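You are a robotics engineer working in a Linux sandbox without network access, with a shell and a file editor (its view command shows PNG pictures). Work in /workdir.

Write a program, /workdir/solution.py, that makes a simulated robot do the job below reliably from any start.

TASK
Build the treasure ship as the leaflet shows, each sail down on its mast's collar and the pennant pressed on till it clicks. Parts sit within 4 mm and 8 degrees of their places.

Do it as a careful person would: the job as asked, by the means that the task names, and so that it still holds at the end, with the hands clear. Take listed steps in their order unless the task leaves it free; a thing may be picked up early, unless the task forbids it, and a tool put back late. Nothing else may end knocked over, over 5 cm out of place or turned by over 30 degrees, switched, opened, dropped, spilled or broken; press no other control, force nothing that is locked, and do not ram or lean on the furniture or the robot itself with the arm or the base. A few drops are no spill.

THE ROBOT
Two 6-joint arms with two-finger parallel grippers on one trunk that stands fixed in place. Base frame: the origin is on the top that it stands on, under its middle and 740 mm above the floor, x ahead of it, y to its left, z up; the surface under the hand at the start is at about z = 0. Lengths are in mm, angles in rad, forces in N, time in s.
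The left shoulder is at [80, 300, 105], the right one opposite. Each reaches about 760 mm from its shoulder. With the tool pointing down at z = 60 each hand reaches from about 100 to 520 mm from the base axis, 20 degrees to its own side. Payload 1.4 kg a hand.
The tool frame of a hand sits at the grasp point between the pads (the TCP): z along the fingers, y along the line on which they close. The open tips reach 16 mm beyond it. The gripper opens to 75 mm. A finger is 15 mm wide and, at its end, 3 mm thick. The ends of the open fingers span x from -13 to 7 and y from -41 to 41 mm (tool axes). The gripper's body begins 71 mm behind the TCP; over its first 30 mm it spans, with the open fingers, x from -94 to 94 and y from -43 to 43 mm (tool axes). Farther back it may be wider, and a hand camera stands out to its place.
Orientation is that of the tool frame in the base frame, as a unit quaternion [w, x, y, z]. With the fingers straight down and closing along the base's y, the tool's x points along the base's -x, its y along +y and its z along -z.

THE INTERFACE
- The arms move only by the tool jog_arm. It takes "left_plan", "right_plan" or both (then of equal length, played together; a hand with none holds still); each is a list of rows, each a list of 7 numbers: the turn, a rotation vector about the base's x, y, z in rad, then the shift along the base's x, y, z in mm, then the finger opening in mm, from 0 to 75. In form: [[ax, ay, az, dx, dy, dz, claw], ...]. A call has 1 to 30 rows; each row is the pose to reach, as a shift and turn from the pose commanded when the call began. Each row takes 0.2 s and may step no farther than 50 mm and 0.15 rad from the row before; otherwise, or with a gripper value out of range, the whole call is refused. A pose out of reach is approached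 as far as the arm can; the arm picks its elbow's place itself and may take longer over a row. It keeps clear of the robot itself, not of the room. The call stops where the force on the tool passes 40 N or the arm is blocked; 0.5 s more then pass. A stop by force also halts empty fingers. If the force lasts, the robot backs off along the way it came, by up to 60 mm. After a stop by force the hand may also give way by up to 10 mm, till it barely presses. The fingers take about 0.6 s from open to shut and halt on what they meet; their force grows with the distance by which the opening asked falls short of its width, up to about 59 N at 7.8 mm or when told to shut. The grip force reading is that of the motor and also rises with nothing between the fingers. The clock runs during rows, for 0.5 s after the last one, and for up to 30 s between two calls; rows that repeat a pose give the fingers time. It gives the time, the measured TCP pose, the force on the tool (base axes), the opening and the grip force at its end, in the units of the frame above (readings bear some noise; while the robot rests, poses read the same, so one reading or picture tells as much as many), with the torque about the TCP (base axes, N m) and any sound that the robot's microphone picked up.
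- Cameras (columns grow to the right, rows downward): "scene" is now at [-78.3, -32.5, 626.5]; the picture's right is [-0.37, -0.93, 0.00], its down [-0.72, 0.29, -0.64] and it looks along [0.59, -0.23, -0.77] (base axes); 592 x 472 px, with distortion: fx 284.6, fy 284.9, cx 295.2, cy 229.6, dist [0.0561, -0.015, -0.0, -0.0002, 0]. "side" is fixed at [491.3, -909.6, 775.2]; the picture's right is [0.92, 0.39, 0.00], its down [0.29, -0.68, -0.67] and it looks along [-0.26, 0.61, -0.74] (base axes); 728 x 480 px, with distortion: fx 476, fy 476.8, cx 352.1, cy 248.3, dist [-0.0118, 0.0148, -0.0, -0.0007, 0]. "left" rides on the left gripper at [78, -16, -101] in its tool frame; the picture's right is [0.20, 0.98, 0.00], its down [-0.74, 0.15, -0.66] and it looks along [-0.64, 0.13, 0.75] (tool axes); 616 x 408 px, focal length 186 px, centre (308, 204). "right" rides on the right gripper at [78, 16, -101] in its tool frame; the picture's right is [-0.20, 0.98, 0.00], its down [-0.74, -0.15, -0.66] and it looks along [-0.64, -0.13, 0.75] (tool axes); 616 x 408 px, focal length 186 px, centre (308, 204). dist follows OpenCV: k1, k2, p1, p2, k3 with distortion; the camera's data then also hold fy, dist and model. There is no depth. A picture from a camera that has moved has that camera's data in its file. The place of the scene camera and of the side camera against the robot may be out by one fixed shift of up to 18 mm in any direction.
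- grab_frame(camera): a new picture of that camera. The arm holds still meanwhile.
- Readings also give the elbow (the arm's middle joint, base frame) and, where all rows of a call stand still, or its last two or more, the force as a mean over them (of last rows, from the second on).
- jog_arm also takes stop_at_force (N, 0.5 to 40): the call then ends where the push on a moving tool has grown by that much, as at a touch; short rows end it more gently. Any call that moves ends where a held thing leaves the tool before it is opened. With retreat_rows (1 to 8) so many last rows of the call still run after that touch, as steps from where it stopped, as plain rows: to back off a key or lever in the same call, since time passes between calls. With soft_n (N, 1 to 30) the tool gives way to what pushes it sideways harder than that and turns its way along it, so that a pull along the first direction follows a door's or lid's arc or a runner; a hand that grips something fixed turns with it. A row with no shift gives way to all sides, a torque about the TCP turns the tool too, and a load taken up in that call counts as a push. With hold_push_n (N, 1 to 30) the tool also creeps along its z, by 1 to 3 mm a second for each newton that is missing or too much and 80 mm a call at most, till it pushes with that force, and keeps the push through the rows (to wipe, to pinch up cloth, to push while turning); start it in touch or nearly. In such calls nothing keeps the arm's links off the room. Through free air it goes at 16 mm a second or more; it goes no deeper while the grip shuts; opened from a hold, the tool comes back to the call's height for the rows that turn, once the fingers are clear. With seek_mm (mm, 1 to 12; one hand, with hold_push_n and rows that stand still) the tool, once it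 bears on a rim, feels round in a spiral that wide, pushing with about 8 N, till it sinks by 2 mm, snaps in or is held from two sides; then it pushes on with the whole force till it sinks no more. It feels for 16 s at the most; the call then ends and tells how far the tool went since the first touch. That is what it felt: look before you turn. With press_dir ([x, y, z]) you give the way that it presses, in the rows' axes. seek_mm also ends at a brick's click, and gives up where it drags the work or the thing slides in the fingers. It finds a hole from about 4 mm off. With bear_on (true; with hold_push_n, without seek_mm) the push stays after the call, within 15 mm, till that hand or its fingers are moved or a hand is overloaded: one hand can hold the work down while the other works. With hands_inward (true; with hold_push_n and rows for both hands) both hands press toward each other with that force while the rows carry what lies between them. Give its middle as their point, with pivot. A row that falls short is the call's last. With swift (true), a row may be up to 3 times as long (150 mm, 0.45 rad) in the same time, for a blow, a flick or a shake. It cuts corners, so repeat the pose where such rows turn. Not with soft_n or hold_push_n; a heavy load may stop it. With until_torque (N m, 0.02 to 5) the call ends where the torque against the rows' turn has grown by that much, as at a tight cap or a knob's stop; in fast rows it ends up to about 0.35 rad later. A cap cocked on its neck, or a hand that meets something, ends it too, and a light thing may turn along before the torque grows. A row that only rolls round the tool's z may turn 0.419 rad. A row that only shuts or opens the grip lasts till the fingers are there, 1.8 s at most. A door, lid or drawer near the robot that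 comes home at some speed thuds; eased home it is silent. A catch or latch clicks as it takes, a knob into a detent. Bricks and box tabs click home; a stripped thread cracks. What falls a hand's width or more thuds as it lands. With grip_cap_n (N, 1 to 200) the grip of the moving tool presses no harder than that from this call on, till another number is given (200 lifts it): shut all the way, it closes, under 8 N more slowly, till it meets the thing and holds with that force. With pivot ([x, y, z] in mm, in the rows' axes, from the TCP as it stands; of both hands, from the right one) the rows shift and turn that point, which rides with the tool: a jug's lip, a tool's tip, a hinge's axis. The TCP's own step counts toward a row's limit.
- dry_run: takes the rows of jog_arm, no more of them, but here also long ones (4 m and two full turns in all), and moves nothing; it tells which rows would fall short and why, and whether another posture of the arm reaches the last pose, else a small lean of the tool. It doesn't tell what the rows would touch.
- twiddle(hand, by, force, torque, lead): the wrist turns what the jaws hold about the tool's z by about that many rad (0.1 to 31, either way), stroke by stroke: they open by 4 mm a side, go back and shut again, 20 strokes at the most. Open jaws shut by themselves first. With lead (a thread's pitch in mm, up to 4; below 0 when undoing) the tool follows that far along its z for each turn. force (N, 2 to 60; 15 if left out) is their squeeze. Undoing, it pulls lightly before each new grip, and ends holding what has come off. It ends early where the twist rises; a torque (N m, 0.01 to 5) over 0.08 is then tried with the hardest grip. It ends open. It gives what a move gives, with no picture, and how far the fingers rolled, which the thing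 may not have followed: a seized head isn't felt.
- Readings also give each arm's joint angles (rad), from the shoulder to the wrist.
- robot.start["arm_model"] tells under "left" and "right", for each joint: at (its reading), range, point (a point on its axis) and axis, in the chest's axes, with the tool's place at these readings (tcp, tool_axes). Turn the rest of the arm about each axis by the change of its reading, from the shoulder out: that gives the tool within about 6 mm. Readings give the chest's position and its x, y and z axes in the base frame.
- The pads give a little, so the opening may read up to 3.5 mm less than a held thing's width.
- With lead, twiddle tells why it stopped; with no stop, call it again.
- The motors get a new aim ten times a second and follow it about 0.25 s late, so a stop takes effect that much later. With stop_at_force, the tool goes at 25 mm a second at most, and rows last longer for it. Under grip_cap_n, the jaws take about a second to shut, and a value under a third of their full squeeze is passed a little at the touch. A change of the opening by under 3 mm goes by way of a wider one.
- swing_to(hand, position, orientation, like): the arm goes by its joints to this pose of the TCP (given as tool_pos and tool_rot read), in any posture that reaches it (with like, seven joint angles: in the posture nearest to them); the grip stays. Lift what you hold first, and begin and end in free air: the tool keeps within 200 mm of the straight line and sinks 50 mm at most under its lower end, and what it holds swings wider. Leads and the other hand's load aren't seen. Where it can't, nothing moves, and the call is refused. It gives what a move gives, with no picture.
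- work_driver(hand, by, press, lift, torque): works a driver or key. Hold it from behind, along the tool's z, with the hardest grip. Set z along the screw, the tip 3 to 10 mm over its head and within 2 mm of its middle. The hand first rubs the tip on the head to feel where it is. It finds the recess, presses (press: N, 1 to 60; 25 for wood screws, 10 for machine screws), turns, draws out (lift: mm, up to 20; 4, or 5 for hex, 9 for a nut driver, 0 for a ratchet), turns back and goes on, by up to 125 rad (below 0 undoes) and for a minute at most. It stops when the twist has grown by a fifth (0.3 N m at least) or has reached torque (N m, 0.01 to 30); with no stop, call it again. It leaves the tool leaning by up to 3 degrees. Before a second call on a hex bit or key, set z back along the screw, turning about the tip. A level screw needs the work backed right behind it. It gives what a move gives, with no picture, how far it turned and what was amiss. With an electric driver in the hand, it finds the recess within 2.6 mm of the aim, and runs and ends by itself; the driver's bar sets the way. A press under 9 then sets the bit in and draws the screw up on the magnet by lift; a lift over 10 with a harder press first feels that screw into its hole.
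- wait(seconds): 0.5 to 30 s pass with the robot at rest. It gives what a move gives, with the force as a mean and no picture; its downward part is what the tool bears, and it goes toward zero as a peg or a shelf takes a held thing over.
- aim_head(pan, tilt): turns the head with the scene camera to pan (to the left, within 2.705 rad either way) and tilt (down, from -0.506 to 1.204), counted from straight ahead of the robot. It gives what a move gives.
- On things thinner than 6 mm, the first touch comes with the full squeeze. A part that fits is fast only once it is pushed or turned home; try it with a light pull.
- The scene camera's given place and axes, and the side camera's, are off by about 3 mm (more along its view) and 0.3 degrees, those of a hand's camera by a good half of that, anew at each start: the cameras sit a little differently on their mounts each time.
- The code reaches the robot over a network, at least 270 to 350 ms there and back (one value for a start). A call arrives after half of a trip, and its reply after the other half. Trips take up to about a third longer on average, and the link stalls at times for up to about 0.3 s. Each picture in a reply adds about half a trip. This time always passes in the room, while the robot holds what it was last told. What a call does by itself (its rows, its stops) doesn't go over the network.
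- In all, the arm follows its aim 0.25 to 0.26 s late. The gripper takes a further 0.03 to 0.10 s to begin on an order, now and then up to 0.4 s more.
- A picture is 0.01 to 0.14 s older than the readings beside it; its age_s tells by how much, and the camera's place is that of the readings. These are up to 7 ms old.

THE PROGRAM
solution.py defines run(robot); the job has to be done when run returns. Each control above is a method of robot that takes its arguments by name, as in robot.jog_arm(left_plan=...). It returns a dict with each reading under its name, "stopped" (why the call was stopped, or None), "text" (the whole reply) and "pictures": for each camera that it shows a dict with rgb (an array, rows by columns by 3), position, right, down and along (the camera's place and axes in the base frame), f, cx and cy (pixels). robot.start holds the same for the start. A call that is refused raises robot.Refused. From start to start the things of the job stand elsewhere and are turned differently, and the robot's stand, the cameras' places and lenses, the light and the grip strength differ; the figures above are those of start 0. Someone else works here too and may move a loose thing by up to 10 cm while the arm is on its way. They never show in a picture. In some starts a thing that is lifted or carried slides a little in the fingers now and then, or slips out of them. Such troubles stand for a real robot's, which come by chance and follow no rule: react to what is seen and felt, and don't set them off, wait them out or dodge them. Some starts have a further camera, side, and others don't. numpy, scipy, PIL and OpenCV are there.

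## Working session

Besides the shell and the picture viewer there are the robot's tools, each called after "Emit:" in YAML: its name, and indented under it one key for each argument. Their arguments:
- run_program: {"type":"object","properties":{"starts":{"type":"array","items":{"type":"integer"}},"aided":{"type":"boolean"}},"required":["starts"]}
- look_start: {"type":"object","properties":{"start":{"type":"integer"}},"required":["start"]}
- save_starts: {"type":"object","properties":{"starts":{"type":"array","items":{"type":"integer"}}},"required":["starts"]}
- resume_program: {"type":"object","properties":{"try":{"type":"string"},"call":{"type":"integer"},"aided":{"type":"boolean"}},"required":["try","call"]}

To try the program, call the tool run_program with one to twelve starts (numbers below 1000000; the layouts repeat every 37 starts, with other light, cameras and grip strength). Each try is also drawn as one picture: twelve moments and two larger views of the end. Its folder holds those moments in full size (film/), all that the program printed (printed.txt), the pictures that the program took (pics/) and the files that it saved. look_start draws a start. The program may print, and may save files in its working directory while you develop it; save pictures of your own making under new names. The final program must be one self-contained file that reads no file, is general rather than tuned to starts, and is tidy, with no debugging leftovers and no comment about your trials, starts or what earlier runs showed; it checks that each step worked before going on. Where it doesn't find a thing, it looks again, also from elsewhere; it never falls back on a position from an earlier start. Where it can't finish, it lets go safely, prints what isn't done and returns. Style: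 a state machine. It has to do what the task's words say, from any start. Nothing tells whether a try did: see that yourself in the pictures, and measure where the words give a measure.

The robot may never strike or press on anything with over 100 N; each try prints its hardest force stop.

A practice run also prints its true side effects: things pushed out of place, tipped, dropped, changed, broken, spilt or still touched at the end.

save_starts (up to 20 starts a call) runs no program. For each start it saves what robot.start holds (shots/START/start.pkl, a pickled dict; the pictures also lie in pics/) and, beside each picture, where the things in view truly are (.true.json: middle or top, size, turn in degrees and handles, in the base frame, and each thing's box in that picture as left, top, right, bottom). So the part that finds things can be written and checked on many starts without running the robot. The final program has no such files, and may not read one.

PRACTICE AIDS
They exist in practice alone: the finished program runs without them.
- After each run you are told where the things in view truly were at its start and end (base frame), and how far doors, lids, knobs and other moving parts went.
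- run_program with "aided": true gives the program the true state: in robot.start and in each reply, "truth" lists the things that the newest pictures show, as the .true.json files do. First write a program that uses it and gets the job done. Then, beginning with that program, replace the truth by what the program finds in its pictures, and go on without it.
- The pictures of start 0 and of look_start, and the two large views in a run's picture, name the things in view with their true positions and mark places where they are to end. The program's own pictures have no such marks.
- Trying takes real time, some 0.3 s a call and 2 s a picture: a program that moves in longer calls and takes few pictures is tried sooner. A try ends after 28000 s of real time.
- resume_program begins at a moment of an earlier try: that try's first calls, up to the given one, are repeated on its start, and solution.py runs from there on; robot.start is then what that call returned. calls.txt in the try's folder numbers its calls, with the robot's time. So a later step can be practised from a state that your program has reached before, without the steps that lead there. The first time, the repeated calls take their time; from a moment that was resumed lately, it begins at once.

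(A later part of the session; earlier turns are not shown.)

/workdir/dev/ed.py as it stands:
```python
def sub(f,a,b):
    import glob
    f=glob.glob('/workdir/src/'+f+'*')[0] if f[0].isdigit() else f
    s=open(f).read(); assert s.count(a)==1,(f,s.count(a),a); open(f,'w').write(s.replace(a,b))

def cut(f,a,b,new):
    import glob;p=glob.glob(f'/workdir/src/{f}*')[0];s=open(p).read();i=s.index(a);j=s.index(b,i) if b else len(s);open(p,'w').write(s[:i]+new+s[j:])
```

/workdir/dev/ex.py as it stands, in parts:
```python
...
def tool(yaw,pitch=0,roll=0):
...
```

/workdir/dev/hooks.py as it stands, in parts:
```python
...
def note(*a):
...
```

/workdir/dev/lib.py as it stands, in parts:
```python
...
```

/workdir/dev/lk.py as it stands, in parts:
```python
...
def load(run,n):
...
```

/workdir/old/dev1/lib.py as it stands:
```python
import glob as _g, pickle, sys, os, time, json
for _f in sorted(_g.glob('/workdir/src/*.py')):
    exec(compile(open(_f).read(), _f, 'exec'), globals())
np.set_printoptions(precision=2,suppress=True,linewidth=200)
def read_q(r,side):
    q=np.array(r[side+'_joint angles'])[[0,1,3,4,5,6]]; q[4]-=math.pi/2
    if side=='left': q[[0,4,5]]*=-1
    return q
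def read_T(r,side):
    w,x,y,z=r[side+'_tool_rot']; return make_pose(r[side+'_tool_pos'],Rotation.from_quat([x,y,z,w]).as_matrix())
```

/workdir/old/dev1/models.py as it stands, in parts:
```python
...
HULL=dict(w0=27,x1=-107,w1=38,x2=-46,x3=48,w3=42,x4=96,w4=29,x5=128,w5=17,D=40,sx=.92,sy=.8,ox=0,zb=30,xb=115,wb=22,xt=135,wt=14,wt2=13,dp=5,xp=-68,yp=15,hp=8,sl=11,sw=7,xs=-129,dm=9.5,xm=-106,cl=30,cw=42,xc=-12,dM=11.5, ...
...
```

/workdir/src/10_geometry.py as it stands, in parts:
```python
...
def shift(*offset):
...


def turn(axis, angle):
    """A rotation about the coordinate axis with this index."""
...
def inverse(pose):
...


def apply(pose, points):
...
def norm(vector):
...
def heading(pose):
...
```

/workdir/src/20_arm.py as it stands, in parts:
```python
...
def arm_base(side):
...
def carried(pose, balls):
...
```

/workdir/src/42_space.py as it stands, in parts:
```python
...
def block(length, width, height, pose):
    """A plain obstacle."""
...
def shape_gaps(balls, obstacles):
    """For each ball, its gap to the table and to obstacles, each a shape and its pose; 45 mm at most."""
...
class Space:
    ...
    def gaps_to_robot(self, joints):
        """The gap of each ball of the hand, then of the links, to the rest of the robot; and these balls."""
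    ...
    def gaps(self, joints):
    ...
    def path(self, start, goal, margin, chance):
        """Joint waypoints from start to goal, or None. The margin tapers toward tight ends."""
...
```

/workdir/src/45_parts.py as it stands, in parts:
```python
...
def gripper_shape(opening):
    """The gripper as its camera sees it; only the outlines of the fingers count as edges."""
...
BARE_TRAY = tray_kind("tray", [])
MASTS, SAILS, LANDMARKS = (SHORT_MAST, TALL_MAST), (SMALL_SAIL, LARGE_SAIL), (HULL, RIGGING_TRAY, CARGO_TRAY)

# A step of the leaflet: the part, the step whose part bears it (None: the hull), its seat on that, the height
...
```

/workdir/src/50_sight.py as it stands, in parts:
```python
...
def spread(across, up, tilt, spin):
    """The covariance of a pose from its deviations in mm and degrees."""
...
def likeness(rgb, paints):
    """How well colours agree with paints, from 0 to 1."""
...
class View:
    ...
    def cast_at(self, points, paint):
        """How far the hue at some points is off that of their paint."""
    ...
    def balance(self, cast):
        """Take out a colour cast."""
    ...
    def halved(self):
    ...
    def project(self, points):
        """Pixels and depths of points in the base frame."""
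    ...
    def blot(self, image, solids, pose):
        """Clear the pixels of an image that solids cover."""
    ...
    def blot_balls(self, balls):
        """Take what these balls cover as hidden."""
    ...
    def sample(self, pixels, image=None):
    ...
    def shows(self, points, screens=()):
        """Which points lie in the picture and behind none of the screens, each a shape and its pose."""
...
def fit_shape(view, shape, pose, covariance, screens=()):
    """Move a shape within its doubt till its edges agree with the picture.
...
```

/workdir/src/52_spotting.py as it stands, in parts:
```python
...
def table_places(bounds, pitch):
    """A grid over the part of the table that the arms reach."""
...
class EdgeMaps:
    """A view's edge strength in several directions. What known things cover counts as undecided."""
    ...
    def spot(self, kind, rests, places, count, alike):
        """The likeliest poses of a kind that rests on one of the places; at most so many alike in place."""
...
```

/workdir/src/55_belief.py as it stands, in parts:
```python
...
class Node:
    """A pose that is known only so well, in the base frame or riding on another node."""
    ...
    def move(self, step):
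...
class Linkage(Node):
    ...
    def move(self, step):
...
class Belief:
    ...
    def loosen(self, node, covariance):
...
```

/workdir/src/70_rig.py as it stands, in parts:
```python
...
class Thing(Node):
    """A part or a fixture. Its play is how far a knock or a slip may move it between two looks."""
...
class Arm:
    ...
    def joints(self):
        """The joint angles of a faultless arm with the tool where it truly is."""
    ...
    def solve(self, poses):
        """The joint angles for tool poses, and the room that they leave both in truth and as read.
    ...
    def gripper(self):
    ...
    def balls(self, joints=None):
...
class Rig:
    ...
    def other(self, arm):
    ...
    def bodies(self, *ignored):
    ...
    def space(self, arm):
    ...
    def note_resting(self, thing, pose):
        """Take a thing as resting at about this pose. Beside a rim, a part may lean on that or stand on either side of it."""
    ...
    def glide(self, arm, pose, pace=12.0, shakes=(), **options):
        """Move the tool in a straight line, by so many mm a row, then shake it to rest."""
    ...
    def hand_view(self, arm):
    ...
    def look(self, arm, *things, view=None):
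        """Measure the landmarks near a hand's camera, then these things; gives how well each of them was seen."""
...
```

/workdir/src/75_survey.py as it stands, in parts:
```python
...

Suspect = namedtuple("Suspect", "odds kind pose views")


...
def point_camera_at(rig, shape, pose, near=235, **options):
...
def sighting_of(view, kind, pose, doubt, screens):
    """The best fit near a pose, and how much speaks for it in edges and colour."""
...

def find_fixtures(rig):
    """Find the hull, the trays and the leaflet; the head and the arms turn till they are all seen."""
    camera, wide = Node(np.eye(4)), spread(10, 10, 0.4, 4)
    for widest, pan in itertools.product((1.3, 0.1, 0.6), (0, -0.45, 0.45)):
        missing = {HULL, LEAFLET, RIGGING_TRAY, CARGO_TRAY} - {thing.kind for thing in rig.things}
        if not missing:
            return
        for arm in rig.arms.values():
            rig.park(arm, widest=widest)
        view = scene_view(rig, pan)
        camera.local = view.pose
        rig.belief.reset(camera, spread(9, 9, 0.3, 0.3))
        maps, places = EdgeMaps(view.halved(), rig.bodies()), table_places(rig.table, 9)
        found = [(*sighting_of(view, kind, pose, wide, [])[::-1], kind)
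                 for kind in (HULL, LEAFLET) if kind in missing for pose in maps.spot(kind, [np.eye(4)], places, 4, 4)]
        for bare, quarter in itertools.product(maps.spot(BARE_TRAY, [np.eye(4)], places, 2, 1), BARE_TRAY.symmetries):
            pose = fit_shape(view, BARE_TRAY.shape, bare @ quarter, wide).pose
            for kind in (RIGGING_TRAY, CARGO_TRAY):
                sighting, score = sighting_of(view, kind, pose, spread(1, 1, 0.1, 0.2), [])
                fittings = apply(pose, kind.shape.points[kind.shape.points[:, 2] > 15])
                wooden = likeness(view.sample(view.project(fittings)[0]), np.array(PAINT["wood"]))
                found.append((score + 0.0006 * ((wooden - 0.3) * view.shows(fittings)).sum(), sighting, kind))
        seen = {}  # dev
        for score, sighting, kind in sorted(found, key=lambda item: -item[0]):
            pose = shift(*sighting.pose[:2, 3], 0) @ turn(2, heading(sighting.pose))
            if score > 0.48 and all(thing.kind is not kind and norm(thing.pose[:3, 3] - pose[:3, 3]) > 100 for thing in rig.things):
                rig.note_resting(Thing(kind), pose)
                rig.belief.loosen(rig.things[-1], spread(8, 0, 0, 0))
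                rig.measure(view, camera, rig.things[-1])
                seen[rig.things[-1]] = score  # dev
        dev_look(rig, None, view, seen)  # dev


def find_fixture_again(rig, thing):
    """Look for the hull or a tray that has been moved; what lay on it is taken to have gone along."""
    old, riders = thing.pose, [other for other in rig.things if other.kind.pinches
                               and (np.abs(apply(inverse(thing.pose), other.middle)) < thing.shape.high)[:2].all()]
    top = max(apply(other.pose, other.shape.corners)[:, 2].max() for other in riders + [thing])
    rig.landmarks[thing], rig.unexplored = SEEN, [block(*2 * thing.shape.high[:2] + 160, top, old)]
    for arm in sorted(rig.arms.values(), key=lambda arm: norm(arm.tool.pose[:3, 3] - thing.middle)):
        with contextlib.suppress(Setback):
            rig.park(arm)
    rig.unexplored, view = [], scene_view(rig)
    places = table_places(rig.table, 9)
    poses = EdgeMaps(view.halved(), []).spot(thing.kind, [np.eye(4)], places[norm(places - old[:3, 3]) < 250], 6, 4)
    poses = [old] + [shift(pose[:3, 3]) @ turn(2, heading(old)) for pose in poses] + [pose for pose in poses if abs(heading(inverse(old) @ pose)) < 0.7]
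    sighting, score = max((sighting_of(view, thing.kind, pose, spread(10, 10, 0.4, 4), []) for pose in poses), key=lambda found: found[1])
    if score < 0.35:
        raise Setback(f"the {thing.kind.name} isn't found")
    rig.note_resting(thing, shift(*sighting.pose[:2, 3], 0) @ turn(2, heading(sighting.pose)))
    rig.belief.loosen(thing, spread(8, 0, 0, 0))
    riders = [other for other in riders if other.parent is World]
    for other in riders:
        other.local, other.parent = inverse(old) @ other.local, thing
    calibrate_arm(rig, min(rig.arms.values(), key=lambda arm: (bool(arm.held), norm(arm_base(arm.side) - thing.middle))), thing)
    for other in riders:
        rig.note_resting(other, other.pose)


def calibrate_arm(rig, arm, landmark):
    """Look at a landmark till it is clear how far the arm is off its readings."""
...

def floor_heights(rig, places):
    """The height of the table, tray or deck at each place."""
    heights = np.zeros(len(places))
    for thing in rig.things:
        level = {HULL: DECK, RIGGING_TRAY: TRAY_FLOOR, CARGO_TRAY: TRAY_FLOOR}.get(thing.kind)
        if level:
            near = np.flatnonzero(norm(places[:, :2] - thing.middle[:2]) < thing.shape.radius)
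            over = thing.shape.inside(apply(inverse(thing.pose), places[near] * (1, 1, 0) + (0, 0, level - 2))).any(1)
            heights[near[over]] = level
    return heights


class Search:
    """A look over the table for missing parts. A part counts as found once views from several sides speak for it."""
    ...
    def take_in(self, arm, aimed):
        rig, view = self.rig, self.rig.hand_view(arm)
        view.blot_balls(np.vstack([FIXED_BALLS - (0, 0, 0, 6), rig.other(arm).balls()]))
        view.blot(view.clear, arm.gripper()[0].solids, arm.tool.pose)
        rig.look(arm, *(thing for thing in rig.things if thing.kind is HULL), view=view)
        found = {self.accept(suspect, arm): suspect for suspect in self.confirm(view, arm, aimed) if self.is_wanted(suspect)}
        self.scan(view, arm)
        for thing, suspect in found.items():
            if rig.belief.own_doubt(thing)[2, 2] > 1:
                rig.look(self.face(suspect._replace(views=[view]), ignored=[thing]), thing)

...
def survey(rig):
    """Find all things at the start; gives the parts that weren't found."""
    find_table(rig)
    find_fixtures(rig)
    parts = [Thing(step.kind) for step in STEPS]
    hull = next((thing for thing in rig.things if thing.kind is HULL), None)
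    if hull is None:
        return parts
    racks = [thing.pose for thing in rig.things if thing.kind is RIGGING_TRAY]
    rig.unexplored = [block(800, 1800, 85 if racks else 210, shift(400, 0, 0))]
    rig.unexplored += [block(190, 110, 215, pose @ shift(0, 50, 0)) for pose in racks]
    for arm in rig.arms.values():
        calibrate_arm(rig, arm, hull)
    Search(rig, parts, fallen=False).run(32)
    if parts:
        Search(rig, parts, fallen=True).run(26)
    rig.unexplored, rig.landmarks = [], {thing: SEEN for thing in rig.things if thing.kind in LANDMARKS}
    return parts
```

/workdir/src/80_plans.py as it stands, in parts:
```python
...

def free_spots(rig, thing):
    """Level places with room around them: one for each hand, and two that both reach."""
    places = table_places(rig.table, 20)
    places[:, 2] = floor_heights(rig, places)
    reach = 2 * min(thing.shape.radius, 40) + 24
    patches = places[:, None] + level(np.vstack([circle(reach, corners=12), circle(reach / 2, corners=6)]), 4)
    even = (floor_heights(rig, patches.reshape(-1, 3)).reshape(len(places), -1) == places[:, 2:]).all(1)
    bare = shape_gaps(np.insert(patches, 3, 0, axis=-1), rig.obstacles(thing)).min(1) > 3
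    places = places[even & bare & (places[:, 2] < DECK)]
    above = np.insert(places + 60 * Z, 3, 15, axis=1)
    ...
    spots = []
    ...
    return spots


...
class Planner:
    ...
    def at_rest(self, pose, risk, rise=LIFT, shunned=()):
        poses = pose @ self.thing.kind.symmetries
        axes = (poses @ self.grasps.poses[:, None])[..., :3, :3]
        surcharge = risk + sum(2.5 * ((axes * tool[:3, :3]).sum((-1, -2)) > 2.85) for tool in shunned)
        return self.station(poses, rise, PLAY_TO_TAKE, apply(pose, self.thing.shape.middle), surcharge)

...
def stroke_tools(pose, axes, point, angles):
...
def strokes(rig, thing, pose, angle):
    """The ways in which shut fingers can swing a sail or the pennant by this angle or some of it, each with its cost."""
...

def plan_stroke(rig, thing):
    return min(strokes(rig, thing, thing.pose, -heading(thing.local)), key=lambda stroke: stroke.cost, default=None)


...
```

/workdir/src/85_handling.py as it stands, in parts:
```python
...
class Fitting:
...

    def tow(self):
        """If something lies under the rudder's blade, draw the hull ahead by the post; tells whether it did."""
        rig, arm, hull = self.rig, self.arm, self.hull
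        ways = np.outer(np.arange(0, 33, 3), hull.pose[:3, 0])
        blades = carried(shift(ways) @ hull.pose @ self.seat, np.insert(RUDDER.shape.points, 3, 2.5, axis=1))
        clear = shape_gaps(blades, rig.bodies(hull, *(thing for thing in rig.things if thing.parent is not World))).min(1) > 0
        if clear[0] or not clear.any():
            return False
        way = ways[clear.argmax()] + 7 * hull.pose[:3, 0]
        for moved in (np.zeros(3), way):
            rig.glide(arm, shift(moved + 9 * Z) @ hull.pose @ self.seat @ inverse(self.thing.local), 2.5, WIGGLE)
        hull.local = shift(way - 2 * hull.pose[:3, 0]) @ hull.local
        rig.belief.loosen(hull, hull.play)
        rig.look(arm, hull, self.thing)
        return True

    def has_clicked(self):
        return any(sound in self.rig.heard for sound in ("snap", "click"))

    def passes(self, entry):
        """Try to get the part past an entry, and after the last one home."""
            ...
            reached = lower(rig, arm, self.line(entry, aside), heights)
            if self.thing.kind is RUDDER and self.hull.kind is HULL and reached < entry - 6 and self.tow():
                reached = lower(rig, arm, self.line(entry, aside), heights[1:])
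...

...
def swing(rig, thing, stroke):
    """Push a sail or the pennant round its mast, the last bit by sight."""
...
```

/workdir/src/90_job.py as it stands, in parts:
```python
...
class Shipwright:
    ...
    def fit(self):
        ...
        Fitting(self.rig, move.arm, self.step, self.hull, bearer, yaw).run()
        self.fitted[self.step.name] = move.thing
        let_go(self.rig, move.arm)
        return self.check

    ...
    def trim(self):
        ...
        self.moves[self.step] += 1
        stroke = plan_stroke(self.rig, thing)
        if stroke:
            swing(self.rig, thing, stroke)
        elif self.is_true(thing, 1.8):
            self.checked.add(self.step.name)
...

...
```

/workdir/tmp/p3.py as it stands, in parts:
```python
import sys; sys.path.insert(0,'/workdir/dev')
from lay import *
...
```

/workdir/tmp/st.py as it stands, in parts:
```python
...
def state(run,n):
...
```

```bash
cd /workdir; cat > tmp/e.py <<'EOF'
import sys; sys.path.insert(0,'/workdir/dev')
from ed import sub, cut
cut('75','''        for bare, quarter in itertools.product(maps.spot(BARE_TRAY''','''        seen = {}  # dev''','''        found += tray_sightings(view, TRAYS, maps.spot(BARE_TRAY, [np.eye(4)], places, 2, 1))
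''')
sub('75','''def find_fixtures(rig):''','''def tray_sightings(view, kinds, poses):
    """The score, the fit and the kind for trays at about these poses, turned any way; the wooden fittings tell which way is right."""
    for bare, quarter in itertools.product(poses, BARE_TRAY.symmetries):
        pose = fit_shape(view, BARE_TRAY.shape, bare @ quarter, ROUGHLY).pose
        for kind in kinds:
            sighting, score = sighting_of(view, kind, pose, spread(1, 1, 0.1, 0.2), [])
            fittings = apply(pose, kind.shape.points[kind.shape.points[:, 2] > 15])
            wooden = likeness(view.sample(view.project(fittings)[0]), np.array(PAINT["wood"]))
            yield score + 0.0006 * ((wooden - 0.3) * view.shows(fittings)).sum(), sighting, kind


def note_fixture(rig, thing, pose):
    rig.note_resting(thing, shift(*pose[:2, 3], 0) @ turn(2, heading(pose)))
    rig.belief.loosen(thing, spread(8, 0, 0, 0))


def find_fixtures(rig):''')
sub('75','''    camera, wide = Node(np.eye(4)), spread(10, 10, 0.4, 4)
''','''    camera = Node(np.eye(4))
''')
sub('75','sighting_of(view, kind, pose, wide, [])','sighting_of(view, kind, pose, ROUGHLY, [])')
sub('75','sighting_of(view, thing.kind, pose, spread(10, 10, 0.4, 4), [])','sighting_of(view, thing.kind, pose, ROUGHLY, [])')
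sub('75','''            pose = shift(*sighting.pose[:2, 3], 0) @ turn(2, heading(sighting.pose))
            if score > 0.48 and all(thing.kind is not kind and norm(thing.pose[:3, 3] - pose[:3, 3]) > 100 for thing in rig.things):
                rig.note_resting(Thing(kind), pose)
                rig.belief.loosen(rig.things[-1], spread(8, 0, 0, 0))
''','''            if score > 0.48 and all(thing.kind is not kind and norm((thing.pose - sighting.pose)[:2, 3]) > 100 for thing in rig.things):
                note_fixture(rig, Thing(kind), sighting.pose)
''')
sub('75','''    rig.note_resting(thing, shift(*sighting.pose[:2, 3], 0) @ turn(2, heading(sighting.pose)))
    rig.belief.loosen(thing, spread(8, 0, 0, 0))
    riders''','''    note_fixture(rig, thing, sighting.pose)
    riders''')
sub('75','''Suspect = namedtuple("Suspect", "odds kind pose views")
''','''ROUGHLY = spread(10, 10, 0.4, 4)
Suspect = namedtuple("Suspect", "odds kind pose views")
''')
sub('45','''MASTS, SAILS, LANDMARKS = (SHORT_MAST, TALL_MAST), (SMALL_SAIL, LARGE_SAIL), (HULL, RIGGING_TRAY, CARGO_TRAY)
''','''MASTS, SAILS, TRAYS = (SHORT_MAST, TALL_MAST), (SMALL_SAIL, LARGE_SAIL), (RIGGING_TRAY, CARGO_TRAY)
LANDMARKS = (HULL, *TRAYS)
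''')
EOF
python tmp/e.py; cat > tmp/tr.py <<'EOF'
import sys; sys.path.insert(0,'/workdir/dev')
from lk import *
import time
res=[]
for run in sorted(glob.glob('/workdir/runs/021_start*')):
    run=os.path.basename(run);c=0;out=[]
    for n in sorted(int(os.path.basename(f)[:-4]) for f in glob.glob(f'/workdir/runs/{run}/looks/*.pkl')):
        if n>100 or c>=4: break
        d,v=load(run,n)
        if d['tool'] is None: continue
        for t in d['truth']:
            if 'tray' not in t['name']: continue
            kind=KINDS[t['name'][5:]];p=shift(*t['centre'][:2],0)@turn(2,t['yaw']*DEG)
            v.blot(v.clear,gripper_shape(round(d['width'])).solids,d['tool'])
            sh=v.shows(apply(p,kind.shape.points[::5])).mean()
            if sh<.55 or norm(v.eye-p[:3,3])>480 or v.eye[2]<220: continue
            v.balance(.8*v.cast_at(apply(d['tool'],gripper_shape(round(d['width'])).skin),'any')) if 0 else None
            c+=1;places=p[:3,3]+np.mgrid[-150:150:6,-150:150:6,:1].reshape(3,-1).T+(2.5,3,0)
            t0=time.time();poses=EdgeMaps(v.halved(),[]).spot(BARE_TRAY,[np.eye(4)],places,3,3)
            L=sorted(((s,si) for s,si,k in tray_sightings(v,[kind],poses)),key=lambda a:-a[0])
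            ok=[norm((si.pose-p)[:2,3])<20 and abs(heading(inverse(p)@si.pose))<.1 for s,si in L]
            out.append('%d%s %.1f: %.2f/%.2f'%(n,kind.name[0],sh,max([s for (s,_),o in zip(L,ok) if o],default=0),max([s for (s,_),o in zip(L,ok) if not o],default=0)))
    print(run[-2:],*out,sep=' | ',flush=True)
EOF
python tmp/tr.py
```

```text
39 | 27c 0.8: 0.86/0.67 | 42r 0.8: 0.85/0.56 | 44r 0.9: 0.65/0.42 | 57r 0.9: 0.46/0.39
41 | 29r 0.8: 0.55/0.50 | 44r 0.6: 0.71/0.45 | 49c 0.7: 0.78/0.80 | 53c 0.6: 0.00/0.34
45 | 14c 0.7: 0.67/0.66 | 24r 0.9: 0.76/0.43 | 47c 0.6: 0.00/0.67
47
53 | 23r 0.9: 0.79/0.50 | 64r 0.9: 0.76/0.49 | 70c 0.6: 0.73/0.77 | 84r 0.6: 0.67/0.51
55 | 25r 0.9: 0.82/0.49 | 34c 0.6: 0.77/0.78 | 39r 0.7: 0.66/0.43 | 44c 0.7: 0.77/0.67
58 | 21c 0.7: 0.83/0.72 | 29r 0.6: 0.69/0.55 | 48c 0.8: 0.74/0.62 | 53r 0.6: 0.71/0.46
65 | 27r 0.6: 0.78/0.65 | 30r 0.8: 0.75/0.48 | 44r 0.8: 0.70/0.49 | 55c 0.7: 0.00/0.43
66 | 16r 0.7: 0.65/0.52 | 19r 0.8: 0.70/0.54 | 22c 0.8: 0.84/0.71 | 27r 0.7: 0.78/0.52
67 | 22c 0.8: 0.83/0.70 | 25r 0.8: 0.76/0.50 | 32c 0.7: 0.84/0.72 | 37r 0.8: 0.58/0.36
71 | 16c 0.6: 0.88/0.70 | 22c 0.8: 0.84/0.72 | 30r 0.7: 0.76/0.49
73
```

```bash
cd /workdir; cat > tmp/e.py <<'EOF'
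import sys; sys.path.insert(0,'/workdir/dev')
from ed import sub, cut
sub('75','''def floor_heights(rig, places):''','''def table_view(rig, arm):
    """A hand camera's view without the robot."""
    view = rig.hand_view(arm)
    view.blot_balls(np.vstack([FIXED_BALLS - (0, 0, 0, 6), rig.other(arm).balls()]))
    view.blot(view.clear, arm.gripper()[0].solids, arm.tool.pose)
    return view


def confirm_tray(rig, tray):
    """See from near by whether a tray stands as it seemed to from afar."""
    arm = point_camera_at(rig, tray.shape, tray.pose, 380, ignored=[tray])
    view, places = table_view(rig, arm), table_places(rig.table, 6)
    poses = EdgeMaps(view.halved(), []).spot(BARE_TRAY, [np.eye(4)], places[norm(places - tray.middle) < 150], 3, 3)
    score, sighting, _ = max(tray_sightings(view, [tray.kind], poses + [tray.pose]), key=lambda found: found[0])
    note("confirm", tray.kind.name, score, sighting_of(view, tray.kind, tray.pose, ROUGHLY, [])[1], dd(sighting.pose, tray.pose))  # dev
    if score > next(tray_sightings(view, [tray.kind], [tray.pose]))[0] + 0.06:
        note_fixture(rig, tray, sighting.pose)
    rig.look(arm, tray, view=view)


def floor_heights(rig, places):''')
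sub('75','''        rig, view = self.rig, self.rig.hand_view(arm)
        view.blot_balls(np.vstack([FIXED_BALLS - (0, 0, 0, 6), rig.other(arm).balls()]))
        view.blot(view.clear, arm.gripper()[0].solids, arm.tool.pose)
''','''        rig, view = self.rig, table_view(self.rig, arm)
''')
cut('75','''    racks = [thing.pose''','''    Search(rig, parts, fallen=False).run(32)''','''    trays = [thing for thing in rig.things if thing.kind in TRAYS]
    rig.unexplored = [block(800, 1800, 85 if len(trays) > 1 else 215, shift(400, 0, 0))]
    rig.unexplored += [block(300, 300, 215, tray.pose) for tray in trays if tray.kind is RIGGING_TRAY]
    for arm in rig.arms.values():
        calibrate_arm(rig, arm, hull)
    for tray in trays:
        with contextlib.suppress(Setback):
            confirm_tray(rig, tray)
            if tray.kind is RIGGING_TRAY:
                rig.unexplored = [block(800, 1800, 85, shift(400, 0, 0)), block(190, 110, 215, tray.pose @ shift(0, 50, 0))]
''')
EOF
python tmp/e.py; for r in 41 45 47 53 55 58 65 66 67 71 73; do n=$(grep -m1 "STATE choose" runs/021_start$r/log.txt | cut -d/ -f1); echo $r $n $(./lg 021_$r 12 $n "look [lr]" | grep -oE "(hull|rig|cargo) (-?0.[0-2][0-9])" | tr '\n' ' '); done; W=170 ./lg 021_39 318 362 | grep -v "sag"
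```

```text
41 58
45 49
47 55
53 87
55 44
58 56
65 55
66 43
67 58
71 55
73 67
318/905 look l | cargo 0.85 | rudder 0.80 e1.5,1.8,0.3 y0 t1/2 z8
320/908 look l | cargo 0.88 | rudder 0.75 e1.3,2.0,-0.1 y0 t1/2 z58
320/908 in hand [ 0.8 0. 0.7 -0. 0.1 -0. ] 5.1
320/908 STATE fit rudder
322/912 look l | hull 0.72 e2.8,2.3,0.0 y0 t0/0 z0 | cargo 0.87 | rudder 0.71 e2.7,2.7,0.3 y0 t1/0 z57
324/915 look l | hull 0.72 e3.0,2.4,0.0 y0 t0/0 z0 | cargo 0.88 | rudder 0.69 e2.6,2.7,0.6 y0 t0/1 z53
326/920 look l | hull 0.74 e3.0,2.4,0.0 y0 t0/0 z0 | cargo 0.87 | rudder 0.69 e2.8,2.5,0.0 y0 t0/1 z53
327/920 look r | hull 0.81 e2.6,2.6,0.0 y0 t0/0 z0 | cargo 0.86 | rudder 0.66 e2.7,2.4,-1.0 y0 t0/1 z53
327/920 ACROSS [ 0.3 0.2 0.7 -0.1 0.4 -0.2]
328/926 poise 47.0 [-1. -1.4 46.9] [ 0.3 -0. -0.2]
330/929 look l | hull 0.72 e2.6,2.6,0.0 y0 t0/0 z0 | cargo 0.86 | rudder 0.74 e1.7,2.5,-0.7 y0 t0/1 z30
330/929 poise 23.5 [-0.8 0.6 24.3] [0.1 0.1 0.1]
332/933 look l | hull 0.74 e2.8,2.6,0.0 y0 t0/0 z0 | cargo 0.84 | rudder 0.75 e1.9,2.8,-0.2 y0 t0/1 z27
332/933 poise 23.5 [-2. 0. 20.7] [ 0.1 0.2 -0.2]
334/936 look l | hull 0.75 e2.8,2.6,0.0 y0 t0/0 z0 | cargo 0.86 | rudder 0.72 e2.8,2.5,-0.3 y0 t0/1 z30
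334/936 poise 23.5 [-0.2 -0.5 23.7] [-0.1 -0. -0.2]
335/939 lower 11 [-0.1 0.1 10.7 0. 0.1 0.2]
336/942 lower 4 [-0.7 -0.3 8.2 -0.1 0.2 0.2]
339/949 look l | hull 0.51 e-0.2,-15.4,-0.0 y0 t0/0 z0 | cargo 0.92 | rudder 0.76 e2.1,1.5,-0.4 y-0 t6/7 z16
340/953 lower 4 [ 2.5 18.7 8.3 3.2 -0.5 1. ]
340/953 BLOCKED 8.33 18
343/958 look l | hull 0.57** e2.2,2.1,-0.0 y0 t0/0 z0 | cargo 0.92 | rudder 0.74 e1.6,1.7,-0.3 y0 t3/3 z28
345/963 look l | hull 0.73 e2.4,2.1,-0.0 y0 t0/0 z0 | cargo 0.90 | rudder 0.75 e2.5,1.7,0.2 y0 t3/4 z28
346/963 look r | hull 0.79 e2.3,2.2,-0.0 y0 t0/0 z0 | cargo 0.96 | rudder 0.72 e2.5,1.3,-0.3 y1 t4/4 z28
346/963 ACROSS [ 0.1 0.4 0.3 -0.4 0.9 -0.3]
347/969 poise 23.5 [-0.4 -1.4 21.8] [ 3.5 -0.7 1.5]
349/972 look l | hull 0.72 e2.5,2.4,-0.0 y0 t0/0 z0 | cargo 0.87 | rudder 0.77 e2.2,1.8,-0.5 y1 t0/0 z30
349/972 poise 23.5 [-1.8 -1.8 23.3] [-0. 0.1 -0.3]
351/976 look l | hull 0.75 e2.5,2.4,-0.0 y0 t0/0 z0 | cargo 0.87 | rudder 0.75 e2.7,1.6,-0.4 y0 t0/0 z30
351/976 poise 23.5 [ 0.8 -2.2 23.5] [-0.2 0.1 0. ]
352/979 lower 11 [-0.5 -1.1 14.1 -0.4 -0.3 0. ]
353/982 lower 4 [-0.4 -0.8 7.5 -0.2 -0. 0.2]
354/984 lower -6 [ 0.4 -0.6 7.3 -0.8 -0.7 0.3]
357/992 look l | hull 0.57** e2.0,1.8,-0.1 y0 t0/0 z0 | cargo 0.92 | rudder 0.79 e2.0,2.0,-0.3 y1 t6/6 z16
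358/997 lower 4 [ 0.7 0.4 8. -0.1 -0.6 0.2]
359/1000 lower -6 [ 1. 0.3 7.5 -0.7 -0.8 0.2]
359/1000 BLOCKED 7.54 18
362/1005 look l | hull 0.73 e2.2,2.2,-0.1 y0 t0/0 z0 | cargo 0.87 | rudder 0.74 e2.8,2.2,-0.3 y0 t0/0 z31
362/1005 poise 23.5 [-0.8 -0.8 24.5] [-0.2 0.1 0.1]
```

```bash
cd /workdir; W=150 ./lg 021_71 225 243 | grep -v "sag"; cd dev; FULL=1 python lk.py 021_71 227 233 && echo ok
```

```text
225/564 look r | rudder 0.70 e5.0,-0.4,-0.2 y0 t0/1 z51
225/564 poise 47.0 [-0.8 -1. 44.9] [-0.2 0.4 0. ]
227/568 look r | cargo 0.91 | rudder nan e6.1,1.1,-1.3 y0 t0/1 z28
227/568 poise 23.5 [ 0.5 0.6 21.7] [-0.1 0.1 -0. ]
228/571 lower 11 [ 0.3 1.1 12.1 0.1 -0.3 0.1]
229/574 lower 4 [ 0.7 0.6 5.7 0.1 -0.2 -0.2]
230/577 lower -6 [ 0.7 0.5 -0.5 0. -0.4 -0.1]
233/583 look r | cargo 0.82 | rudder nan e6.7,1.8,-1.7 y0 t2/3 z20
234/587 lower 4 [ 8.7 1.4 10.9 0.6 -2. -0.7]
234/587 BLOCKED 10.94 18
237/592 look r | cargo 0.87 | rudder nan e6.7,2.3,-2.3 y-0 t1/3 z33
239/597 look r | cargo 0.94 | rudder nan e8.3,2.7,-2.8 y-0 t1/3 z33
240/597 look l | hull 0.70 e5.0,0.6,0.0 y0 t0/0 z0 | cargo 0.89 | rudder 0.83 e4.6,1.6,-0.4 y-0 t2/3 z33
240/597 ACROSS [ 0.4 -0.1 -1.8 0.2 -0.5 -0.1]
241/602 poise 23.5 [-2.7 0.8 27.2] [ 0.2 -1.9 -0.4]
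243/605 look r | cargo 0.91 | rudder nan e4.1,1.2,-0.1 y-1 t0/1 z29
243/605 poise 23.5 [-2.4 2.2 22.9] [0.1 0.2 0.1]
ok
```

View /workdir/tmp/a.png

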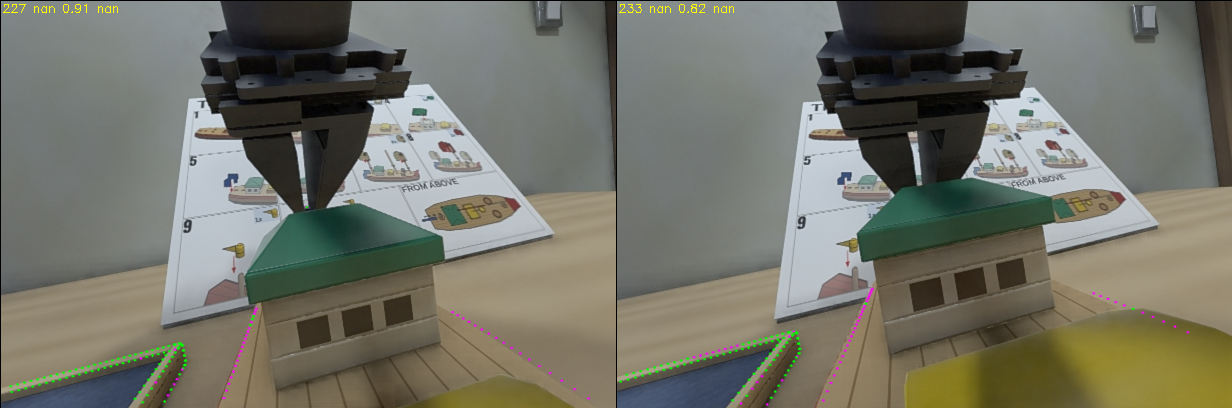

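```bash
cd /workdir; cat > tmp/e.py <<'EOF'
import sys; sys.path.insert(0,'/workdir/dev')
from ed import sub, cut
cut('85','''    def tow(self):''','''    def has_clicked''','''    def tow(self):
        """If something lies under the rudder's blade, draw the hull ahead by the post; tells whether it did."""
        rig, arm, hull, thing = self.rig, self.arm, self.hull, self.thing
        ahead, start, ways = hull.pose[:3, 0], shift(0, 0, 9) @ hull.pose @ self.seat, np.arange(0, 33, 3)
        blades = carried(shift(np.outer(ways, ahead)) @ hull.pose @ self.seat, np.insert(RUDDER.shape.points, 3, 2.5, axis=1))
        clear = shape_gaps(blades, rig.bodies(hull, *(other for other in rig.things if other.parent is not World))).min(1) > 0
        if clear[0] or not clear.any():
            return False
        needed, pull, moved = ways[clear.argmax()], 0, 0
        while moved < needed and pull < moved + 32:
            rig.glide(arm, shift(pull * ahead) @ start @ inverse(thing.local), 2.5, WIGGLE)
            moved, pull = max(apply(inverse(start) @ thing.pose, 20 * Z)[0] - 1.5, 0), pull + 5
        rig.glide(arm, shift(moved * ahead) @ start @ inverse(thing.local), 2.5, WIGGLE)
        hull.local = shift(moved * ahead) @ hull.local
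        rig.belief.loosen(hull, 0.3 * hull.play)
        rig.look(arm, hull, thing)
        note("TOWED", needed, moved, pull)  # dev
        return True

''')
sub('85','self.hull.kind is HULL and reached < entry - 6 and','self.hull.kind is HULL and 3.5 < reached < entry - 6 and')
EOF
python tmp/e.py; cat tmp/st.py; W=170 ./lg 021_39 1210 1223 | grep -v "sag"; ls runs/021_start39/states | sort -n | grep "^121" | tr '\n' ' '; cat src/42_space.py
```

```text
import sys; sys.path.insert(0,'/workdir/dev')
from lib import *
import glob
os.chdir('/workdir/tmp')
def state(run,n):
    d='/workdir/runs/'+run.replace('_','_start')+'/states/'
    m=max(k for k in (int(f[:-4]) for f in os.listdir(d)) if k<=n)
    job,st=dev_load(d+'%d.pkl'%m);rig=job.rig
    rig.__dict__.setdefault('landmarks',{})
    rig.balks=lambda arm,pose:Space(arm,hand_balls(arm.side,WIDE_OPEN),[]).gaps_to_robot(arm.aim_for(pose))[0].min()<2
    return job,rig
def why(run,n,name):
    job,rig=state(run,n);s=[s for s in STEPS if s.name==name][0]
    print(run,name,{k:(a.linkage.errors[:6]/DEG).round(1) for k,a in rig.arms.items()})
    for th in [t for t in rig.things if t.kind is s.kind and t not in job.fitted.values()]:
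        p=Planner(rig,th,s,job.bearer(s).pose@shift(s.seat),[]);m=p.best()
        print(' at',th.pose[:3,3],'yaw %.0f lean %.0f'%(heading(th.pose)/DEG,lean(th.pose)/DEG),'low %.1f'%apply(th.pose,th.shape.corners)[:,2].min(),'first',np.isfinite(p.first.costs).sum(1),'last',np.isfinite(p.last.costs).sum(1),'stations',len(p.stations),'cost',m.cost)
    return p
if __name__=='__main__':
    for a in sys.argv[1:]:
        r,n,name=a.split(':');why(r,int(n),name)
1210/2860 look r | hull 0.79 e2.7,3.7,-1.8 y0 t1/0 z0 | rig 0.53 | short mast 0.86 e4.2,3.9,-2.3 y0 t1/1 z16 | small sail 0.84 e3.3,3.5,-1.7 y-0 t0/0 z119
1210/2860 poise 39.5 [ 0.2 -0.6 38.4] [-0.2 -0.1 -0.2]
1211/2864 lower 27 [-0. 1.2 27.7 0.2 -0.2 0. ]
1212/2867 lower 20 [ 1.1 1.7 20. 0.2 -0.3 0.1]
1213/2870 lower -6 [ 1.3 0.3 1. 0.1 -0.9 0.1]
1216/2877 STATE check fore sail
1217/2877 look r | hull 0.80 e2.8,3.9,-1.8 y0 t1/0 z0 | rig 0.55 | short mast 0.85 e5.1,2.3,-2.3 y0 t1/1 z16 | small sail 0.89 e5.8,2.7,-2.6 y0 t1/2 z81
1217/2877 STATE trim fore sail
1219/2886 SETBACK the left hand can't get there
1219/2886 STATE recover fore sail
1219/2886 STATE choose fore sail
1219/2886 STATE check fore sail
1221/2889 look r | hull 0.72 e2.5,4.1,-1.7 y-0 t1/0 z0 | rig 0.80 | short mast 0.74* e2.9,4.3,-2.1 y0 t1/1 z16 | small sail 0.80 e3.5,5.2,-2.9 y-0 t2/2 z81
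1221/2889 STATE trim fore sail
1223/2899 SETBACK the left hand can't get there
1223/2899 STATE recover fore sail
1223/2899 STATE choose fore sail
1223/2899 STATE check fore sail
1216.pkl 1217.pkl 1219.pkl # --------------------------------------------------------------------------
# Free space and paths through it.
# --------------------------------------------------------------------------

HEAD_BALLS = np.array([(8, 0, 0, 56)] + [(10 - 0.22 * z, 0, z, 30) for z in range(50, 560, 45)] + [(-110, 0, 610, 70)])
FOOT_BALLS = np.array([(0, 0, 15, 40), (0, 0, 55, 44), (6, 12, 105, 50)])
SHOULDER_BALL = np.array([SHOULDER + (48,)], float)
FIXED_BALLS = np.vstack([HEAD_BALLS] + [carried(shift(arm_base(side)), FOOT_BALLS * (1, s, 1, 1)) for side, s in SIDES.items()])
JOINT_WEIGHTS = np.array([400.0, 400, 350, 240, 170, 110])
NO_BALLS = np.zeros((0, 4))


def block(length, width, height, pose):
    """A plain obstacle."""
    return Shape([prism(rectangle(length, width), 0, height, "any")], pitch=1000), pose


def ball_gaps(balls, others):
    """For each ball, its gap to the nearest of the others."""
    a, b = balls[..., :3], others[..., :3]
    squared = (a * a).sum(-1)[..., None] + (b * b).sum(-1)[..., None, :] - 2 * a @ np.swapaxes(b, -1, -2)
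    return (np.sqrt(np.maximum(squared, 0)) - others[..., None, :, 3]).min(-1) - balls[..., 3]


def shape_gaps(balls, obstacles):
    """For each ball, its gap to the table and to obstacles, each a shape and its pose; 45 mm at most."""
    centres, radii = balls[..., :3].reshape(-1, 3), balls[..., 3].ravel()
    gaps = np.minimum(centres[:, 2] - radii, 45.0)
    for shape, pose in obstacles:
        corners, near = apply(pose, shape.corners), np.arange(len(gaps))
        for axis in (2, 1, 0):
            place, reach = centres[near, axis], radii[near] + gaps[near]
            near = near[(place - reach < corners[:, axis].max()) & (place + reach > corners[:, axis].min())]
        if len(near):
            gaps[near] = np.minimum(gaps[near], shape.distance(apply(inverse(pose), centres[near])) - radii[near])
    return gaps.reshape(balls.shape[:-1])


class Space:
    """What one arm, with its gripper and what that holds, has to keep clear of."""

    def __init__(self, arm, hand, obstacles, other_arm=NO_BALLS):
        self.arm, self.side, self.hand, self.obstacles = arm, arm.side, hand, obstacles
        self.others = np.vstack([FIXED_BALLS, other_arm])
        own_foot = norm(self.others[:, :2] - arm_base(arm.side)[:2]) < 25
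        self.beyond_foot = self.others[~own_foot]

    def gaps_to_robot(self, joints):
        """The gap of each ball of the hand, then of the links, to the rest of the robot; and these balls."""
        frames = link_frames(self.side, joints)
        hand, links = carried(frames[-1], self.hand), link_balls(frames) + (0, 0, 0, 5)
        upper_arm = np.concatenate([carried(frames[0], SHOULDER_BALL), carried(frames[1], LINK_BALLS[1])], -2)
        of_hand = np.minimum(ball_gaps(hand, self.others) - 5, ball_gaps(hand, upper_arm))
        return np.concatenate([of_hand, ball_gaps(links, self.beyond_foot)], -1), np.concatenate([hand, links], -2)

    def gaps(self, joints):
        gaps, balls = self.gaps_to_robot(joints)
        return np.minimum(gaps, shape_gaps(balls, self.obstacles))

    def gap(self, joints):
        return self.gaps(joints).min(-1)

    def path(self, start, goal, margin, chance):
        """Joint waypoints from start to goal, or None. The margin tapers toward tight ends."""
        ends = np.array([start, goal])
        end_gaps, end_places = self.gap(ends), forward(self.side, ends)[:, :3, 3]

        def free(a, b):
            line = np.linspace(a, b, int(norm((b - a) * JOINT_WEIGHTS) / 16) + 2)
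            for joints in (line[::5], line):
                away = norm(forward(self.side, joints)[:, None, :3, 3] - end_places)
                if (self.gap(joints) < np.minimum(margin, (end_gaps - 3 + 0.15 * away).min(1))).any():
                    return False
            return True

        if free(start, goal):
            return [start, goal]
        trees = ([[start]], [[goal]])
        for attempt in range(250):
            via = self.stopover(start, goal, chance, min(1.0, (attempt + 3) / 40))
            if via is None:
                continue
            joined = []
            for tree in trees:
                for branch in sorted(tree, key=lambda b: norm((b[-1] - via) * JOINT_WEIGHTS))[:2]:
                    if free(branch[-1], via):
                        tree.append(branch + [via])
                        joined.append(branch)
                        break
            if len(joined) == 2:
                rest, route = joined[0][1:] + [via] + joined[1][::-1], [start]
                while rest:
                    far = next((i for i in range(len(rest) - 1, 0, -1) if free(route[-1], rest[i])), 0)
                    route, rest = route + [rest[far]], rest[far + 1:]
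                return route
        return None

    def stopover(self, start, goal, chance, spread):
        """A free posture between two others and above them."""
        between = start + np.clip(chance.uniform(-0.4, 1.4), 0, 1) * (goal - start)
        raised = np.r_[between[0], -0.6, 1.6, 1.0, 0, between[5]]
        via = between + chance.uniform(0, spread) * (raised - between) + chance.normal(0, 0.25 * spread, 6)
        via = np.clip(via, JOINT_LOW + 0.1, JOINT_HIGH - 0.1)
        return via if self.arm.solve(forward(self.side, via))[1] > 0.05 and self.gap(via) > 15 else None
```

```bash
cd /workdir; cat > tmp/q.py <<'EOF'
from st import *
job,rig=state('021_39',1217);th=job.fitted['fore sail']
L=sorted(strokes(rig,th,th.pose,-heading(th.local)),key=lambda s:s.cost)
print(len(L),[(s.arm.side[0],round(s.cost,1),round(s.angle/DEG)) for s in L[:8]])
s=L[0];arm=s.arm;pose=stroke_tools(th.pose,s.axes,s.point,-np.sign(s.angle)*RUN_UP)@shift(0,0,-STAND_OFF)
j,room=arm.solve(pose);print(j.round(2).tolist(),room,pose[:3,3])
job,rig=state('021_39',1219);arm=rig.arms['left']
sp=rig.space(arm);g=sp.gaps(j);gr,b=sp.gaps_to_robot(j);print(g.min(),gr.min(),b[g.argmin()],rig.other(arm).joints.round(2).tolist(),len(rig.unexplored),arm.opening,arm.width)
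EOF
cd tmp; python q.py; cd ..; sed -n 1217,1223p runs/021_start39/calls.txt
```

```text
62 [('l', np.float64(1.4), -80), ('l', np.float64(1.7), -80), ('l', np.float64(2.3), -80), ('l', np.float64(2.5), -80), ('r', np.float64(3.5), -80), ('l', np.float64(3.9), -80), ('r', np.float64(4.0), -80), ('r', np.float64(4.1), -80)]
[-1.54, 0.78, 1.06, 0.33, -0.93, 0.02] 0.3888792546799469 [ 211.1 -270.6  150.7]
-10.618851090847357 -10.618851090847357 [  77.3 -253.3  294.3   45. ] [-0.08, -0.46, 1.34, 1.29, 0.02, 0.01] 0 0 0.0
1217 2876.9 s grab_frame
1218 2883.3 s jog_arm
1219 2885.9 s jog_arm
1220 2889.2 s jog_arm
1221 2889.5 s grab_frame
1222 2895.6 s jog_arm
1223 2898.8 s jog_arm
```

```bash
cd /workdir; cat > tmp/e.py <<'EOF'
import sys; sys.path.insert(0,'/workdir/dev')
from ed import sub, cut
sub('42','''    """What one arm, with its gripper and what that holds, has to keep clear of."""

    def __init__(self, arm, hand, obstacles, other_arm=NO_BALLS):
        self.arm, self.side, self.hand, self.obstacles = arm, arm.side, hand, obstacles
''','''    """What one arm, with its gripper and what that holds, has to keep clear of. Unless told, the other arm is taken as parked."""

    def __init__(self, arm, hand, obstacles, other_arm=None):
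        self.arm, self.side, self.hand, self.obstacles = arm, arm.side, hand, obstacles
        if other_arm is None:
            other_arm = carried(shift(arm_base(arm.side) * (1, -1, 1)), PARKED_BALLS)
''')
sub('42','''SHOULDER_BALL = ''','''PARKED_BALLS = np.array([(-0.15 * (z - 200), 0, z, 48) for z in range(160, 420, 50)])
SHOULDER_BALL = ''')
sub('80','''        axes = (poses @ self.grasps.poses[:, None])[..., :3, :3]
        surcharge = risk + sum(2.5 * ((axes * tool[:3, :3]).sum((-1, -2)) > 2.85) for tool in shunned)
''','''        surcharge = risk + reluctance(poses @ self.grasps.poses[:, None], shunned)
''')
sub('80','''def free_spots(rig, thing):''','''def reluctance(tools, shunned):
    """The cost of turning the tool in about the same way as when it didn't work."""
    return sum(2.5 * ((tools[..., :3, :3] * tool[:3, :3]).sum((-1, -2)) > 2.85) for tool in shunned)


def free_spots(rig, thing):''')
sub('80','''def plan_stroke(rig, thing):
    return min(strokes(rig, thing, thing.pose, -heading(thing.local)), key=lambda stroke: stroke.cost, default=None)
''','''def plan_stroke(rig, thing, shunned):
    choices = strokes(rig, thing, thing.pose, -heading(thing.local))
    return min(choices, key=lambda stroke: stroke.cost + reluctance(stroke.axes, shunned), default=None)
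''')
sub('90','''        stroke = plan_stroke(self.rig, thing)
        if stroke:
            swing(self.rig, thing, stroke)
''','''        stroke = plan_stroke(self.rig, thing, self.shunned)
        if stroke:
            self.shunned.append(stroke.axes)
            swing(self.rig, thing, stroke)
            self.shunned = []
''')
sub('90','''        self.fitted[self.step.name] = move.thing
''','''        self.fitted[self.step.name], self.shunned = move.thing, []
''')
EOF
python tmp/e.py; grep -n "SETBACK\|===== move \(roof\|penn\)\|found \(roof\|penn\)" runs/021_start73/log.txt | cut -d: -f2- | sed 's/  */ /g'| cut -c1-170;
```

```text
54/201 found roof 0.65 2 e0.0,3.0,0.0 y-0 t0/0 z0
63/240 found pennant 0.42 2 e-3.5,0.7,-8.1 y-1 t4/12 z0
250/640 ===== move roof left cost 14.9 w 56 at [ 1.1 0. 21. ] [-0.3 0. -1. ] pitch [15, 15] from [ 66. 174. 0.] to [140. 45. 0.] 30
273/684 ===== move roof left cost 5.3 w 48 at [ 0. -4. 20.3] [ 0. 0.3 -1. ] pitch [15, 14] from [141. 42. 0.] LAST [358. 24. 61.] -96
359/867 SETBACK the roof doesn't go in
372/895 ===== move roof right cost 5.7 w 48 at [ 0. 4. 20.3] [ 0. -0.3 -1. ] pitch [15, 15] from [141. 44. -0.] LAST [357. 24. 60.] 84
455/1068 SETBACK the roof doesn't go in
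466/1090 ===== move roof right cost 5.3 w 48 at [ 0. 4. 20.3] [ 0. -0.3 -1. ] pitch [15, 18] from [203. 50. -0.] LAST [357. 25. 62.] 83
548/1255 SETBACK the roof doesn't go in
559/1278 ===== move roof left cost 5.5 w 48 at [ 0. -4. 20.3] [ 0. 0.3 -1. ] pitch [15, 20] from [201. 47. 0.] LAST [357. 25. 62.] -97
645/1465 SETBACK the roof doesn't go in
977/2222 SETBACK no way to bring the pennant to its place
981/2235 found pennant 0.52 2 e-2.8,3.7,-4.3 y1 t12/13 z0
985/2242 ===== move pennant right cost 20.2 w 16 at [-1.1 0.3 28.5] [ 0.2 -0.1 -1. ] pitch [8, 15] from [ 185. -307. 1.] to [113. -86. 0.] -120
1008/2297 ===== move pennant right cost 6.2 w 16 at [ 5.5 -3.1 22.9] [-0.4 0.3 -0.9] pitch [31, 29] from [111. -87. -0.] LAST [347. -59. 205.] -97
```

```bash
cd /workdir; W=170 ./lg 021_73 140 250 "BLOCKED|=====|ACROSS" | tr '\n' ';' | cut -c1-900; echo; W=170 ./lg 021_73 236 250 | grep -v "sag\|TEXT"; W=170 ./lg 021_73 288 306 | grep -v sag; cd dev; SZ=380 python lk.py 021_73 247 294 296 >/dev/null 2>&1 || ls ../runs/021_start73/looks | sort -n | awk -F. '$1>240 && $1<300' | tr '\n' ' '
```

```text
152/444 ===== move cabin left cost 24.0 w 42 at [ 0. 22.1 10. ] [ 0. -0.7 0.7] pitch [45, 45] from [174. 30. 26.] to [147. 56. 26.] -30;180/530 ===== move cabin right cost 8.1 w 42 at [ 0. -6. 24.1] [ 0. 0.7 -0.7] pitch [43, 45] from [145. 53. 26.] LAST [357. 24. 40.] -97;250/640 ===== move roof left cost 14.9 w 56 at [ 1.1 0. 21. ] [-0.3 0. -1. ] pitch [15, 15] from [ 66. 174. 0.] to [140. 45. 0.] 30;

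250/640 ===== move roof left cost 14.9 w 56 at [ 1.1 0. 21. ] [-0.3 0. -1. ] pitch [15, 15] from [ 66. 174. 0.] to [140. 45. 0.] 30
250/640 STATE fetch roof
289/716 look l | hull 0.78 e-1.2,1.1,-0.0 y-1 t0/0 z0 | cargo 0.86 | cabin 0.72 e-0.7,0.5,0.1 y-0 t0/180 z40 | roof 0.70 e-0.6,0.7,-0.5 y-0 t1/1 z79
289/716 poise 21.0 [-1.2 0.1 19. ] [0.1 0.7 0.1]
291/720 look l | hull 0.78 e-1.3,1.2,-0.0 y-1 t0/0 z0 | cargo 0.86 | cabin 0.76 e-0.8,0.5,0.0 y-0 t0/180 z40 | roof 0.71 e-1.1,0.7,-0.5 y-0 t0/1 z73
291/720 poise 12.5 [ 0.5 -0.9 13. ] [-0.1 0.3 0. ]
293/724 look l | hull 0.80 e-1.3,1.2,-0.0 y-1 t0/0 z0 | cargo 0.86 | cabin 0.75 e-0.8,0.6,-0.1 y-0 t0/180 z40 | roof 0.72 e-0.6,0.9,0.1 y-0 t0/0 z73
293/724 poise 12.5 [ 0.2 -0.8 12.7] [-0. 0.2 -0.1]
294/727 lower 0 [-1.5 -0.1 7.6 -0.3 -0.6 -0.2]
294/727 BLOCKED 7.59 7
297/732 look l | hull 0.79 e-1.3,1.2,-0.0 y-1 t0/0 z0 | cargo 0.86 | cabin 0.78 e-0.8,0.6,-0.1 y-0 t0/180 z40 | roof 0.72 e-1.0,1.1,-0.6 y-0 t0/0 z73
299/738 look l | hull 0.78 e-1.4,1.2,-0.0 y-1 t0/0 z0 | cargo 0.85 | cabin 0.77 e-0.9,0.6,-0.1 y-0 t0/180 z40 | roof 0.71 e-1.1,0.9,-0.2 y-0 t0/0 z73
300/738 look r | hull 0.73 e-1.4,0.9,-0.0 y-1 t0/0 z0 | rig 0.87 | cargo 0.73 | cabin 0.56 e-0.8,0.3,-0.1 y-0 t0/180 z40 | roof 0.60 e-0.2,0.6,-0.6 y-0 t1/0 z73
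300/738 ACROSS [-0.7 0.1 0.1 0. 1.2 0. ]
301/746 poise 12.5 [-1.6 0.3 12.1] [-0.1 1.1 -0.1]
303/748 look l | hull 0.80 e-1.3,1.0,-0.0 y-1 t0/0 z0 | cargo 0.86 | cabin 0.74 e-0.7,0.4,-0.1 y-0 t0/180 z40 | roof 0.72 e-0.0,0.5,-0.2 y0 t0/1 z72
303/748 poise 12.5 [ 0.7 -0.8 11.4] [-0.1 0. 0.2]
305/752 look l | hull 0.79 e-1.3,1.0,-0.0 y-1 t0/0 z0 | cargo 0.86 | cabin 0.71 e-0.8,0.3,-0.1 y-0 t0/180 z40 | roof 0.72 e-0.3,0.3,-0.7 y-0 t0/1 z72
305/752 poise 12.5 [ 0.5 0.1 11.9] [0. 0.1 0. ]
306/756 lower 0 [ 0. -0.4 8. -0.6 -0.7 -0.2]
306/756 BLOCKED 8.03 7
252.pkl 254.pkl 256.pkl 258.pkl 260.pkl 262.pkl 264.pkl 266.pkl 272.pkl 275.pkl 277.pkl 279.pkl 281.pkl 283.pkl 285.pkl 287.pkl 289.pkl 291.pkl 293.pkl 297.pkl 299.pkl 
```

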